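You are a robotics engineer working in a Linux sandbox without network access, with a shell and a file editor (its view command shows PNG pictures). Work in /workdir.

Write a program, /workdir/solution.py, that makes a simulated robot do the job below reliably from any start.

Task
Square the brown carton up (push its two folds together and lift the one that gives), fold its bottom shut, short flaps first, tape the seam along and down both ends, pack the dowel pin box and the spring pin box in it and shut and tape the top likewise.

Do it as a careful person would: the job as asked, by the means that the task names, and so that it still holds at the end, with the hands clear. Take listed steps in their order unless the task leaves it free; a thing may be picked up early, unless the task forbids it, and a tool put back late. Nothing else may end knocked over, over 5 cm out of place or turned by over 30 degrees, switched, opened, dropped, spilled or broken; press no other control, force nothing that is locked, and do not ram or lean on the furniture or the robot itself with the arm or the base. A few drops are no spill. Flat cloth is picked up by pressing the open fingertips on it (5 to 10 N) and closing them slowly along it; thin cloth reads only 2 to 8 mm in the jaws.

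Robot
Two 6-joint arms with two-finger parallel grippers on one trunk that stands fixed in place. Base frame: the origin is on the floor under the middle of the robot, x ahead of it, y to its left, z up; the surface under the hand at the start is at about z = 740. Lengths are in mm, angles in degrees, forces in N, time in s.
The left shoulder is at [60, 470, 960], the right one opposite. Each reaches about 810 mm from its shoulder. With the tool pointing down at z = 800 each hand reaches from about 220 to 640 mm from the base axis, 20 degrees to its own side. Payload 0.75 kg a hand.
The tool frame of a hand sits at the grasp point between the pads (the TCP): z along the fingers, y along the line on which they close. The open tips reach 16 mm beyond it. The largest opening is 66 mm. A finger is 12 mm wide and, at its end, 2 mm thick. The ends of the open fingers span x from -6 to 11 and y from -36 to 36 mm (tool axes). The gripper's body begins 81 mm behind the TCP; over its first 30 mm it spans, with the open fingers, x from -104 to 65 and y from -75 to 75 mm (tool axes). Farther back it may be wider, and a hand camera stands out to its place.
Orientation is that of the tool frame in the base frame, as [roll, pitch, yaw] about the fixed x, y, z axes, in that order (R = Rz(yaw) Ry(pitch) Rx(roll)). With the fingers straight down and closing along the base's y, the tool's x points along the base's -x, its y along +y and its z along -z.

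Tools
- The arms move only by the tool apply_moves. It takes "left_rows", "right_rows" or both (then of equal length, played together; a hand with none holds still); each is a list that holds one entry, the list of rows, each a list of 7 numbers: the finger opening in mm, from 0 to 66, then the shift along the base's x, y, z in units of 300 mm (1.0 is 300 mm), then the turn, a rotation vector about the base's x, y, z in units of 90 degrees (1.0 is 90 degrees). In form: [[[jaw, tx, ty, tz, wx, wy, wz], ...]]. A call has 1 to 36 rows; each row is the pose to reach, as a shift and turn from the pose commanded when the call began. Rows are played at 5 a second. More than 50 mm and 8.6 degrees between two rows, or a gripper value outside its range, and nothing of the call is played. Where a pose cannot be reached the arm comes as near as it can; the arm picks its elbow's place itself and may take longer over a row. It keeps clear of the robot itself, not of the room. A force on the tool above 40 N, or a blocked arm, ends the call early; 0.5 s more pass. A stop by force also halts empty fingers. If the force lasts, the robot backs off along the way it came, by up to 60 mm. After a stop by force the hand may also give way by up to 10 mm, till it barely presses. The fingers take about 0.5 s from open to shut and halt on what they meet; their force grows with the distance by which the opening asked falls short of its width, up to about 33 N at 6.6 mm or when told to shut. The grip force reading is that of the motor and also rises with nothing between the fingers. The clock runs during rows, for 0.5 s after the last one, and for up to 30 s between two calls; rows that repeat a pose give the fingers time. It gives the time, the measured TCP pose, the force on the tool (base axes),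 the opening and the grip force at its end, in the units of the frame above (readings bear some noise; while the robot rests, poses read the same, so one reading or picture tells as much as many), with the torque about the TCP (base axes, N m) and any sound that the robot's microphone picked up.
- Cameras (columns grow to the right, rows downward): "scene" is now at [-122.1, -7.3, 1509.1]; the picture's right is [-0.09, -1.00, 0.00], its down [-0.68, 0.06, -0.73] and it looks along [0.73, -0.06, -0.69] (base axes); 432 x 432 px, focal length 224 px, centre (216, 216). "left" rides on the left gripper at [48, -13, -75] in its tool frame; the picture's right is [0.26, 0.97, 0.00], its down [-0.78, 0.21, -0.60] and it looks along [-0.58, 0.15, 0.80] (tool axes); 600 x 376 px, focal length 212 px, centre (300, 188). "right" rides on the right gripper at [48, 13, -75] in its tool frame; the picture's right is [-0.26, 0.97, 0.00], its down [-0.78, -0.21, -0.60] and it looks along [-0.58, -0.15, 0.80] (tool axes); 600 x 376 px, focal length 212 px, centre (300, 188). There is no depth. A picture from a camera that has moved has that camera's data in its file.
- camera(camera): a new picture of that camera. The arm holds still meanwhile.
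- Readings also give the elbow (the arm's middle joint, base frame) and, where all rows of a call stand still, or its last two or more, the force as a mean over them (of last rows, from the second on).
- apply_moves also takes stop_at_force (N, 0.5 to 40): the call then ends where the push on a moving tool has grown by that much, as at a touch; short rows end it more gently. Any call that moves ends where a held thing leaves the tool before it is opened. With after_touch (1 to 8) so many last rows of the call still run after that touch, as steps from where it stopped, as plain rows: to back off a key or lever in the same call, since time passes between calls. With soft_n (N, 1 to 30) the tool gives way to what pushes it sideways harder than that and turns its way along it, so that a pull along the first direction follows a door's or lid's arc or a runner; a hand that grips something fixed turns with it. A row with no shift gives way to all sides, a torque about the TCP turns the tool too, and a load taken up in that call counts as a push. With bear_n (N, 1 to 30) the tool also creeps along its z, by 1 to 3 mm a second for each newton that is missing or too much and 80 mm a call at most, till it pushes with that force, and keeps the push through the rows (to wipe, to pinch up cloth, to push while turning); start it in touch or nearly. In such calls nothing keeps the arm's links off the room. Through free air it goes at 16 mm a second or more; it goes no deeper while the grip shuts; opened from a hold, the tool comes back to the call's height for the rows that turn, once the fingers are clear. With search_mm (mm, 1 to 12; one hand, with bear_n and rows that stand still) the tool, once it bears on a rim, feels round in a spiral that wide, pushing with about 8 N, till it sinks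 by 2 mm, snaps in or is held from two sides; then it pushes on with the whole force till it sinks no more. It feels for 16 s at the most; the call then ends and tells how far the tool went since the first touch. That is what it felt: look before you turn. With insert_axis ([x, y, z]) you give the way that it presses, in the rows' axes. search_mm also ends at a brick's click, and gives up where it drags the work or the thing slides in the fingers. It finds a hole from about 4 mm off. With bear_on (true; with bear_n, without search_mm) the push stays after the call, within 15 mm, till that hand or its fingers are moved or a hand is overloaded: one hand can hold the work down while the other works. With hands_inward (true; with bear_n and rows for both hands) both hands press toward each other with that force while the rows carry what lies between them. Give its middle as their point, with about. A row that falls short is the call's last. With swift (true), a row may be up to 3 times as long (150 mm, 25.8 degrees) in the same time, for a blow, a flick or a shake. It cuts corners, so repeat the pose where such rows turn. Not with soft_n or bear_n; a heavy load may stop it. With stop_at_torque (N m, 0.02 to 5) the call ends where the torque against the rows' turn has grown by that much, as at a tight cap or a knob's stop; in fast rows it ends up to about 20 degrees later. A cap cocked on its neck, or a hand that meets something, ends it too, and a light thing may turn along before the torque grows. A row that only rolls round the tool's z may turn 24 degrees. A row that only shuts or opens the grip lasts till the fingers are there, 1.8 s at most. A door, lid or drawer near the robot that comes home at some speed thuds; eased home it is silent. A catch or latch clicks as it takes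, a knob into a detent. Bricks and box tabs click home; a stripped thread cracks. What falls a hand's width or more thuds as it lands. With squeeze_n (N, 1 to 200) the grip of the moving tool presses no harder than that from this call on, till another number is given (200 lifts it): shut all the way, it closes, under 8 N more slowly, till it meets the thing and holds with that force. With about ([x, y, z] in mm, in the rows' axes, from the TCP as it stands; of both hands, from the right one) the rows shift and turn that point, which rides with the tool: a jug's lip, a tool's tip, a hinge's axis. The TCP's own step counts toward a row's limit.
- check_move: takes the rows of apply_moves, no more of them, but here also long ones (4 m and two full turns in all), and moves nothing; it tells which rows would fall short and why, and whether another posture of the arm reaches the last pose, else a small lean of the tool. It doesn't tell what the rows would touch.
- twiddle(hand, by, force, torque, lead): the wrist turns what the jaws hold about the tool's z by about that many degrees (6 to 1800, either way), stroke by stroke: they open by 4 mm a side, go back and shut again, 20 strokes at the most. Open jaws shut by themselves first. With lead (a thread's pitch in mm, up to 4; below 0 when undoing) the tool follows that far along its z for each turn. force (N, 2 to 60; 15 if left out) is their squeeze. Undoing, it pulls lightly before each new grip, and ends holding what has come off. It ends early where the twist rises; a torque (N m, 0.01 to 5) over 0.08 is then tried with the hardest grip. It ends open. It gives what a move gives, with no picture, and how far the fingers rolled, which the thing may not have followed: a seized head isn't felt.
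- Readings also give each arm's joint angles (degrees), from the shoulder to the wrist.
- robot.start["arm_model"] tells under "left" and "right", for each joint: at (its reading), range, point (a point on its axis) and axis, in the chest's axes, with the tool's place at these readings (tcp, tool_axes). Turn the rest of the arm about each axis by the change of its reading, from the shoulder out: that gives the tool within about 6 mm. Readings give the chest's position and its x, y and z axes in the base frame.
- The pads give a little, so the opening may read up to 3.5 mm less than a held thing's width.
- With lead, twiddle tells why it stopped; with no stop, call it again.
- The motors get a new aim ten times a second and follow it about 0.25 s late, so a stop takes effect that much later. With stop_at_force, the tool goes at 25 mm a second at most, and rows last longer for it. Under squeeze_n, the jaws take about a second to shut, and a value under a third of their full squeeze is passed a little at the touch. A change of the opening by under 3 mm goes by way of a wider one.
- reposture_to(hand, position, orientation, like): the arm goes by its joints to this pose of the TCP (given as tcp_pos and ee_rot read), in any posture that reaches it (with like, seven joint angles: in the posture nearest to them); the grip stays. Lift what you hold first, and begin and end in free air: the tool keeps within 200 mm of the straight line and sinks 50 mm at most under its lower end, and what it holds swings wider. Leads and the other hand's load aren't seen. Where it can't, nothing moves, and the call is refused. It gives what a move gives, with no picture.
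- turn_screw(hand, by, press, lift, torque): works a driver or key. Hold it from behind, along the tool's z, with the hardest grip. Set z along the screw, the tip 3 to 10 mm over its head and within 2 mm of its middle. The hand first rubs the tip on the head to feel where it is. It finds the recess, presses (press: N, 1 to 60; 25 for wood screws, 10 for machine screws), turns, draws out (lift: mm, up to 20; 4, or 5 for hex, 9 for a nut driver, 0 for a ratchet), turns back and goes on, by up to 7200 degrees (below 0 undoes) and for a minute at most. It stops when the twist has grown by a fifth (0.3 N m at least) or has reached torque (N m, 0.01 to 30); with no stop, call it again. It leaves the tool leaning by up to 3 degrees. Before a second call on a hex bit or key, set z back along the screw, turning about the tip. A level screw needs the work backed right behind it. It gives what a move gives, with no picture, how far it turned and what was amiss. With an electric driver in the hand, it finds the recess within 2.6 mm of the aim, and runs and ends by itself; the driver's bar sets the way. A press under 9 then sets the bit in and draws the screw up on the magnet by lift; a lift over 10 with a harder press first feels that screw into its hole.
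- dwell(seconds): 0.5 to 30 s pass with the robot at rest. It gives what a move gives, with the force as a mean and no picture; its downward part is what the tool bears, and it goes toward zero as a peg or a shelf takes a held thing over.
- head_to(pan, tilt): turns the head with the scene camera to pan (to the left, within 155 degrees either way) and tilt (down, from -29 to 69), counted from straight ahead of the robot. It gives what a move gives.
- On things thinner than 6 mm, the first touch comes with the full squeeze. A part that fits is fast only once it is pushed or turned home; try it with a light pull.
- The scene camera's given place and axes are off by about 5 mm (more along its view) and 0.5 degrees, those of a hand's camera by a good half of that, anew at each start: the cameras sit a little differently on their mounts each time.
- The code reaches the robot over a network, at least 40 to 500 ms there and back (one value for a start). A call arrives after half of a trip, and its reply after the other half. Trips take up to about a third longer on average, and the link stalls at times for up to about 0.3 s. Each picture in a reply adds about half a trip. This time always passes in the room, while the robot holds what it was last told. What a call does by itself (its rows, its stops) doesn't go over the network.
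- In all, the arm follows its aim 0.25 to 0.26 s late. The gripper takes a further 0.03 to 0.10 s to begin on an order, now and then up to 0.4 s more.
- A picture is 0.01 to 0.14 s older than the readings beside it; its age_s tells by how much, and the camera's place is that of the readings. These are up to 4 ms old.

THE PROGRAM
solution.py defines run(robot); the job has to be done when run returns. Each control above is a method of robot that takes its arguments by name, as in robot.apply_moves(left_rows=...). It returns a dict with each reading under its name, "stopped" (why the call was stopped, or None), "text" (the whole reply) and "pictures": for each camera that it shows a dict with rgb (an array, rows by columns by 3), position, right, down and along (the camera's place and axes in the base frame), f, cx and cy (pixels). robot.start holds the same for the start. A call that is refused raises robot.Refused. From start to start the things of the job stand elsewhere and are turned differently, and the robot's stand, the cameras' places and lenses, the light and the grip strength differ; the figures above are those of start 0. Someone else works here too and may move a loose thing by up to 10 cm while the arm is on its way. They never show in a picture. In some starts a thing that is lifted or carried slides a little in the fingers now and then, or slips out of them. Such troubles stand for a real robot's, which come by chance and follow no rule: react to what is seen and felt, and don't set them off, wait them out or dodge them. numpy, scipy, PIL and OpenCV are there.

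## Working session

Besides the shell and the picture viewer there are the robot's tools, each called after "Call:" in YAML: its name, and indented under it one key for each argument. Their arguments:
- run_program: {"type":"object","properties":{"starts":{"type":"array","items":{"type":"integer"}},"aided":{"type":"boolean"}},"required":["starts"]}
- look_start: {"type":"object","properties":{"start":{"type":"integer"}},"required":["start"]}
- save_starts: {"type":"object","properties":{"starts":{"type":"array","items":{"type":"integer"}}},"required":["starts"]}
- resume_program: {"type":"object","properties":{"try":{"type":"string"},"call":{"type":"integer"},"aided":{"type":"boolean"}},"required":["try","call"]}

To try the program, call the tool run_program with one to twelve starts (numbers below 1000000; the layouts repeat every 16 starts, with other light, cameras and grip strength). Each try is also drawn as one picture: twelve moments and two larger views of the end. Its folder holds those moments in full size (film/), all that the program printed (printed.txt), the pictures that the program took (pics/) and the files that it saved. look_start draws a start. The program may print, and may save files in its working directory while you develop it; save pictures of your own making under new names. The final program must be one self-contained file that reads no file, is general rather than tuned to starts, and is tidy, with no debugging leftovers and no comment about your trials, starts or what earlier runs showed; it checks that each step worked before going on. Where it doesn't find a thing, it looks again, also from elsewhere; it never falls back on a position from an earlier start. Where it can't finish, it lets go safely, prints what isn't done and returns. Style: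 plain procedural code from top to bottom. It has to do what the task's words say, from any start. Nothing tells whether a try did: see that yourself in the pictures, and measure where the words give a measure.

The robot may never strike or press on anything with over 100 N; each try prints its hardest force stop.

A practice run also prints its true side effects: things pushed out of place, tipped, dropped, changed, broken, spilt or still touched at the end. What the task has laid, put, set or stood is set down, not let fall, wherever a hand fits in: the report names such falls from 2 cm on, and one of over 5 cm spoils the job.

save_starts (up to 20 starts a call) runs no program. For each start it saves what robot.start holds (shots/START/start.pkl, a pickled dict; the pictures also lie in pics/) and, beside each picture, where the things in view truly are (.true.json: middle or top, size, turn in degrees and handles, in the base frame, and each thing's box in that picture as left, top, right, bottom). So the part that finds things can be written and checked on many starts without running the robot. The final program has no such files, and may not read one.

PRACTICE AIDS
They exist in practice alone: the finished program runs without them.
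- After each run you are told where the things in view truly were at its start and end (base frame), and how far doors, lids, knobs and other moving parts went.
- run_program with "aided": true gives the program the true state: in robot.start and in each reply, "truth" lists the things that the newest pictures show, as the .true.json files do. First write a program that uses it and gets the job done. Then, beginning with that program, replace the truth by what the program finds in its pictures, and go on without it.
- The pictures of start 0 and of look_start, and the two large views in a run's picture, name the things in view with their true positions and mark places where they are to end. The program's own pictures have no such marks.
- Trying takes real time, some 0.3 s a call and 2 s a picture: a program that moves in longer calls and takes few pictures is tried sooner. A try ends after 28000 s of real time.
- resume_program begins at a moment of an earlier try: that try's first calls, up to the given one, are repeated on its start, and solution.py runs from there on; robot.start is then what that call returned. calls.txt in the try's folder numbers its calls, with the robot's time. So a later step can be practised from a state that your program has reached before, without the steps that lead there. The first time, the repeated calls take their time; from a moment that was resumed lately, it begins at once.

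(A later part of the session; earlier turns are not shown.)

```bash
cd /workdir && wc -l exp/*.py && cat exp/core.py
```

```text
    16 exp/c1.py
    14 exp/c2.py
     8 exp/c3.py
   355 exp/core.py
   355 exp/core_old.py
    83 exp/dev.py
    19 exp/e1.py
    22 exp/e10.py
    15 exp/e11.py
     9 exp/e12.py
    11 exp/e13.py
    24 exp/e14.py
    26 exp/e15.py
    13 exp/e16.py
    11 exp/e17.py
     8 exp/e18.py
    29 exp/e19.py
    17 exp/e2.py
     6 exp/e20.py
    16 exp/e21.py
    13 exp/e22.py
     8 exp/e23.py
    14 exp/e24.py
    17 exp/e25.py
    33 exp/e26.py
    35 exp/e27.py
     6 exp/e28.py
     2 exp/e29.py
    27 exp/e3.py
    11 exp/e30.py
    30 exp/e4.py
    21 exp/e5.py
    14 exp/e6.py
    32 exp/e7.py
    18 exp/e8.py
    17 exp/e9.py
   701 exp/job.py
   648 exp/job_A.py
   226 exp/job_old.py
    67 exp/kin.py
    89 exp/lib0.py
    78 exp/lib1.py
    55 exp/m1.py
   370 exp/see.py
    55 exp/steps.py
  3644 total
import re
from itertools import product

import numpy as np
import cv2
from scipy.ndimage import map_coordinates
from scipy.optimize import least_squares
from scipy.spatial.transform import Rotation

X, Y, Z = np.eye(3)
HANDS = ("left", "right")
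SIDE = {"left": 1, "right": -1}
SHOULDER = {h: np.array([60.0, 470 * SIDE[h], 960]) for h in HANDS}
LIMITS = np.array([[-172, 172], [-102, 68], [18, 175], [-172, 172], [-103, 124], [-172, 172]], float)
TOOL = np.array([[0, 0, 1], [0, 1, 0], [-1, 0, 0]], float)
SAG = np.array([0, 2.85, 1.05, 4.5, 1.3, 0])
FRICTION = np.array([0.15, 0.25, 0.36, 0.2, 0.27, 0.26])
FRICTION_LOAD = np.array([0, 1.6, 0.47, 0.6, 0, 0])
GIVE = np.array([0.26, 0.19, 0.2, 0.65, 0.54, 4])
LOAD_BEND = np.array([0, 0, 0, 17.5, 16, 0])

state = {"picture shift": np.zeros(2)}
arms = {h: {"load": (0, np.zeros(3)), "zero": np.zeros(6)} for h in HANDS}


class Trouble(Exception):
    """A step could not be done."""


def vec(*v):
    return np.array(v, float)


def unit(v):
    return np.asarray(v, float) / np.linalg.norm(v)


def turn(axis, degrees):
    return Rotation.from_rotvec(unit(axis) * np.radians(degrees)).as_matrix()


def rotvec(R):
    return Rotation.from_matrix(R).as_rotvec()


def matrix(w):
    return Rotation.from_rotvec(w).as_matrix()


def angle(R):
    return np.degrees(np.linalg.norm(rotvec(R)))


def sin(d):
    return np.sin(np.radians(d))


def cos(d):
    return np.cos(np.radians(d))


def heading(d):
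    return vec(cos(d), sin(d), 0)


def bearing(v):
    return np.degrees(np.arctan2(v[1], v[0]))


def wrap(d, period=360):
    return (d + period / 2) % period - period / 2


def frame(z, y):
    z = unit(z)
    y = unit(y - z * (y @ z))
    return np.column_stack([np.cross(y, z), y, z])


def rx(d):
    return np.array([[1, 0, 0], [0, cos(d), -sin(d)], [0, sin(d), cos(d)]])


def ry(d):
    return np.array([[cos(d), 0, sin(d)], [0, 1, 0], [-sin(d), 0, cos(d)]])


def rz(d):
    return np.array([[cos(d), -sin(d), 0], [sin(d), cos(d), 0], [0, 0, 1]])


# ---------------------------------------------------------------- arms

def links(hand, q, as_read=False):
    """TCP, tool axes, and each joint's axis and a point on it: where they truly are, or where the robot reads them."""
    s = SIDE[hand]
    q = q if as_read else q + arms[hand]["zero"]
    shoulder = SHOULDER[hand]
    upper = rz(-s * q[0]) @ ry(q[1])
    elbow = shoulder + upper @ [60, 0, 300]
    fore = upper @ ry(q[2] - 90)
    wrist = elbow + 300 * fore[:, 0]
    rolled = fore @ rx(-s * q[3])
    end = rolled @ ry(q[4]) @ rx(-s * q[5])
    axes = np.array([-s * Z, upper[:, 1], upper[:, 1], -s * fore[:, 0], rolled[:, 1], -s * end[:, 0]])
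    return wrist + 200 * end[:, 0], end @ TOOL, axes, np.array([shoulder, shoulder, elbow, wrist, wrist, wrist])


def solve(hand, p, R, near=None, flip=False, as_read=False):
    """Joint angles for a pose, in the posture nearest to near; None if it is too far away."""
    s = SIDE[hand]
    w = p - 200 * R[:, 2] - SHOULDER[hand]
    d, a = np.linalg.norm(w), np.hypot(60, 300)
    c1, c2 = (a * a + d * d - 9e4) / (2 * a * d), (a * a + 9e4 - d * d) / (600 * a)
    if max(abs(c1), abs(c2)) > 1:
        return None
    offset = np.degrees(np.arctan2(60, 300))
    q1 = np.degrees(np.arctan2(np.hypot(w[0], w[1]), w[2]) - np.arccos(c1)) - offset
    q2 = 180 - np.degrees(np.arccos(c2)) + offset
    M = (rz(bearing(w)) @ ry(q1 + q2 - 90)).T @ R @ TOOL.T
    q = vec(-s * bearing(w), q1, q2, -s * np.degrees(np.arctan2(M[1, 0], -M[2, 0])),
            np.degrees(np.arccos(np.clip(M[0, 0], -1, 1))), -s * np.degrees(np.arctan2(M[0, 1], M[0, 2])))
    both = wrap(np.array([q, q * [1, 1, 1, 1, -1, 1] + [0, 0, 0, 180, 0, 180]]) - (0 if as_read else arms[hand]["zero"]))
    if near is None:
        return both[int(flip)]
    return min((near + wrap(c - near) for c in both), key=lambda c: np.abs(c - near).sum())


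def slack(q):
    return -99 if q is None else np.minimum(q - LIMITS[:, 0], LIMITS[:, 1] - q).min()


def room(hand, poses, flip=False):
    """The least distance (degrees) from a joint's end, a straight wrist or a stretched elbow along a chain of poses."""
    q, least = None, 99
    for pose in poses:
        q = solve(hand, pose[0], pose[1], q, flip)
        least = min(least, slack(q))
        if q is None:
            break
        least = min(least, (-q[4] if flip else q[4]) - 5, (q[2] - 24) / 4)
    return least


def call(name, **args):
    reply = getattr(state["robot"], name)(**args)
    if "left_tcp_pos" in reply:
        state["reading"] = reply
    return reply


def reading(hand, name):
    return np.array(state["reading"][hand + "_" + name], float)


def pose_of(hand):
    return reading(hand, "tcp_pos"), Rotation.from_euler("xyz", reading(hand, "ee_rot"), degrees=True).as_matrix()


def levers(hand, q, point, force=-Z):
    """The torque (N m) that a force at a point of the tool has about each joint."""
    p, R, axes, points = links(hand, q)
    return np.einsum("ij,ij->i", np.cross(p + R @ point - points, force), axes) / 1000


def joints(hand):
    """The measured joint angles, with the bend that the hand's load adds beyond the motors."""
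    q = solve(hand, *pose_of(hand), reading(hand, "joint angles")[[0, 1, 3, 4, 5, 6]], as_read=True)
    mass, point = arms[hand]["load"]
    return q + mass * LOAD_BEND * levers(hand, q, point)


def felt(hand):
    return links(hand, joints(hand))[:2]


def goal_of(hand):
    return links(hand, arms[hand]["q"])[:2]


def lag(hand):
    return goal_of(hand)[0] - felt(hand)[0]


def adopt(hand):
    """Take the measured pose as both goal and command, as the robot does after a stop."""
    arms[hand].update(q=joints(hand), sent=pose_of(hand), way=np.zeros(6), bias=np.zeros(6), trim=np.zeros(3),
                      push=np.zeros(3))


def command(hand):
    """The pose to ask for so that the soft joints come to rest at the goal."""
    arm = arms[hand]
    mass, point = arm["load"]
    own, load = levers(hand, arm["q"], -100 * Z), mass * levers(hand, arm["q"], point)
    droop = SAG * own + (9.81 * GIVE + LOAD_BEND) * load - GIVE * levers(hand, arm["q"], 16 * Z, arm["push"])
    q = arm["q"] + arm["bias"] - droop + (FRICTION + FRICTION_LOAD * np.abs(own + 0.5 * load)) * arm["way"]
    p, R = links(hand, np.clip(q, LIMITS[:, 0] - 2, LIMITS[:, 1] + 1), as_read=True)[:2]
    return p + arm["trim"], R


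def between(a, b, t):
    return a[0] + (b[0] - a[0]) * t, matrix(rotvec(b[1] @ a[1].T) * t) @ a[1]


def steps(a, b, step, turn_step):
    return max(1, int(np.ceil(max(np.linalg.norm(b[0] - a[0]) / step, angle(b[1] @ a[1].T) / turn_step) - 1e-6)))


def play(plan, hold=0, pushes=None, may_stop=False, loose=False, **options):
    """Play equally long lists of joint goals; False if the robot stopped early and that was allowed.

    With loose, the rows go on when something slides out from between the fingers."""
    rows = {h: [arms[h]["sent"]] for h in plan}
    count = len(next(iter(plan.values())))
    for k in range(count):
        aims = {}
        for h in plan:
            arm = arms[h]
            if pushes and h in pushes:
                arm["push"] = arm["push"] + (pushes[h] - arm["push"]) / (count - k)
            arm["way"] = np.clip(arm["way"] + (plan[h][k] - arm["q"]) / 0.15, -1, 1)
            arm["q"] = plan[h][k]
            aims[h] = command(h)
        n = max(steps(rows[h][-1], aims[h], 49, 8.4) for h in plan)
        for h in plan:
            last = rows[h][-1]
            rows[h] += [between(last, aims[h], (i + 1) / n) for i in range(n)]
    rows = {h: r[1:] + r[-1:] * hold for h, r in rows.items()}
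    first = 0
    while first < len(next(iter(rows.values()))):
        args = {}
        for h, r in rows.items():
            p0, R0 = arms[h]["sent"]
            part = r[first:first + 36]
            args[h + "_rows"] = [[[float(arms[h]["jaw"]), *((p - p0) / 300).round(6).tolist(),
                                   *(rotvec(R @ R0.T) / (np.pi / 2)).round(6).tolist()] for p, R in part]]
            arms[h]["sent"] = part[-1]
        reply = call("apply_moves", **args, **options)
        slipped = re.search(r"row (\d+).*left the tool", reply["stopped"] or "")
        if slipped and loose:
            for h in plan:
                arms[h]["sent"] = pose_of(h)
            first += int(slipped.group(1))
        elif reply["stopped"] or "out of reach" in reply["text"]:
            for h in plan:
                adopt(h)
            if may_stop:
                return False
            raise Trouble(reply["stopped"] or "a pose was out of reach")
        else:
            first += 36
    return True


def move(left=None, right=None, step=30, turn_step=6, hold=0, **options):
    """Straight moves through poses (position, axes); None keeps what the hand has."""
    routes = {h: r if isinstance(r, list) else [r] for h, r in zip(HANDS, (left, right)) if r is not None}
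    plan = {h: [arms[h]["q"]] for h in routes}
    now = {h: goal_of(h) for h in routes}
    for k in range(max(map(len, routes.values()))):
        then = {}
        for h, r in routes.items():
            pose = (*r[min(k, len(r) - 1)], None, None)
            then[h] = tuple(now[h][i] if pose[i] is None else pose[i] for i in range(2))
        n = max(steps(now[h], then[h], step, turn_step) for h in routes)
        for h in routes:
            for i in range(n):
                q = solve(h, *between(now[h], then[h], (i + 1) / n), plan[h][-1])
                if slack(q) < 0:
                    raise Trouble(f"the {h} hand cannot reach {then[h][0].round()}")
                plan[h].append(q)
        now = then
    return play({h: p[1:] for h, p in plan.items()}, hold, **options)


def shift(left=None, right=None, **options):
    return move(*[None if d is None else (goal_of(h)[0] + d,) for h, d in zip(HANDS, (left, right))], **options)


def posture(hand, pose, flip=False):
    q = solve(hand, *pose, flip=flip)
    if slack(q) < 0:
        raise Trouble(f"the {hand} hand cannot reach {pose[0].round()}")
    return q


def sweep(ends):
    """Go to joint angles through free air: the TCP along a line where it can, the wrist by its joints."""
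    lines = {h: (goal_of(h)[0], links(h, q)[0]) for h, q in ends.items()}
    n = 1 + int(max(max(np.abs(q - arms[h]["q"]).max() / 7, np.linalg.norm(lines[h][1] - lines[h][0]) / 35)
                    for h, q in ends.items()))
    plan = {h: [] for h in ends}
    for h, (p0, p1) in lines.items():
        for t in np.arange(1, n + 1) / n:
            mixed = arms[h]["q"] + (ends[h] - arms[h]["q"]) * t
            for _ in range(3):
                tcp, _, axes, points = links(h, mixed)
                J = np.radians(np.cross(axes[:3], tcp - points[:3]).T)
                mixed[:3] += np.linalg.solve(J.T @ J + 0.3 * np.eye(3), J.T @ (p0 + (p1 - p0) * t - tcp))
                mixed = np.clip(mixed, LIMITS[:, 0], LIMITS[:, 1])
            plan[h].append(mixed)
    return play(plan)


def swing(left=None, right=None, flip=False):
    return sweep({h: posture(h, pose, flip) for h, pose in zip(HANDS, (left, right)) if pose is not None})


def repose(hand, q, splits=3):
    """Let the robot go to joint angles by its own way, in parts if it must; this also sets its command anew."""
    arm = arms[hand]
    before = dict(arm)
    arm.update(way=np.clip((q - arm["q"]) / 0.15, -1, 1), q=q, bias=np.zeros(6), trim=np.zeros(3), push=np.zeros(3))
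    p, R = arm["sent"] = command(hand)
    try:
        call("reposture_to", hand=hand, position=p.tolist(), like=np.insert(q, 2, 0).tolist(),
             orientation=Rotation.from_matrix(R).as_euler("xyz", degrees=True).tolist())
    except state["robot"].Refused as refusal:
        arm.update(before)
        if not splits:
            raise Trouble(f"the {hand} arm cannot change its posture") from refusal
        midway = (q + arm["q"]) / 2
        midway[4] = np.copysign(max(abs(midway[4]), 25), q[4])
        repose(hand, midway, splits - 1)
        repose(hand, q, splits - 1)


def settle(*hands, tolerance=2, tries=2):
    """Take out what is left between goal and reading, in free air."""
    for _ in range(tries):
        off = [h for h in hands if np.linalg.norm(lag(h)) > tolerance]
        if not off:
            return
        for h in off:
            arm = arms[h]
            error = arm["q"] - joints(h)
            matters = np.abs(error) > [0.12, 0.12, 0.15, 0.3, 0.3, 0.5]
            arm["bias"] = arm["bias"] + 0.7 * error * matters
            arm["way"] = np.where(matters, np.sign(error), arm["way"])
        play({h: [arms[h]["q"]] for h in off})


def jaws(left=None, right=None, wait=3, **options):
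    hands = [h for h, j in zip(HANDS, (left, right)) if j is not None]
    for h, j in zip(HANDS, (left, right)):
        if j is not None:
            arms[h]["jaw"] = j
    return play({h: [arms[h]["q"]] for h in hands}, wait, **options)


def press(left=None, right=None, rows=5, hold=0):
    """Let the hands push with these forces (N) where they stand, raising them row by row."""
    ends = {h: f for h, f in zip(HANDS, (left, right)) if f is not None}
    return play({h: [arms[h]["q"]] * rows for h in ends}, hold, ends)
```

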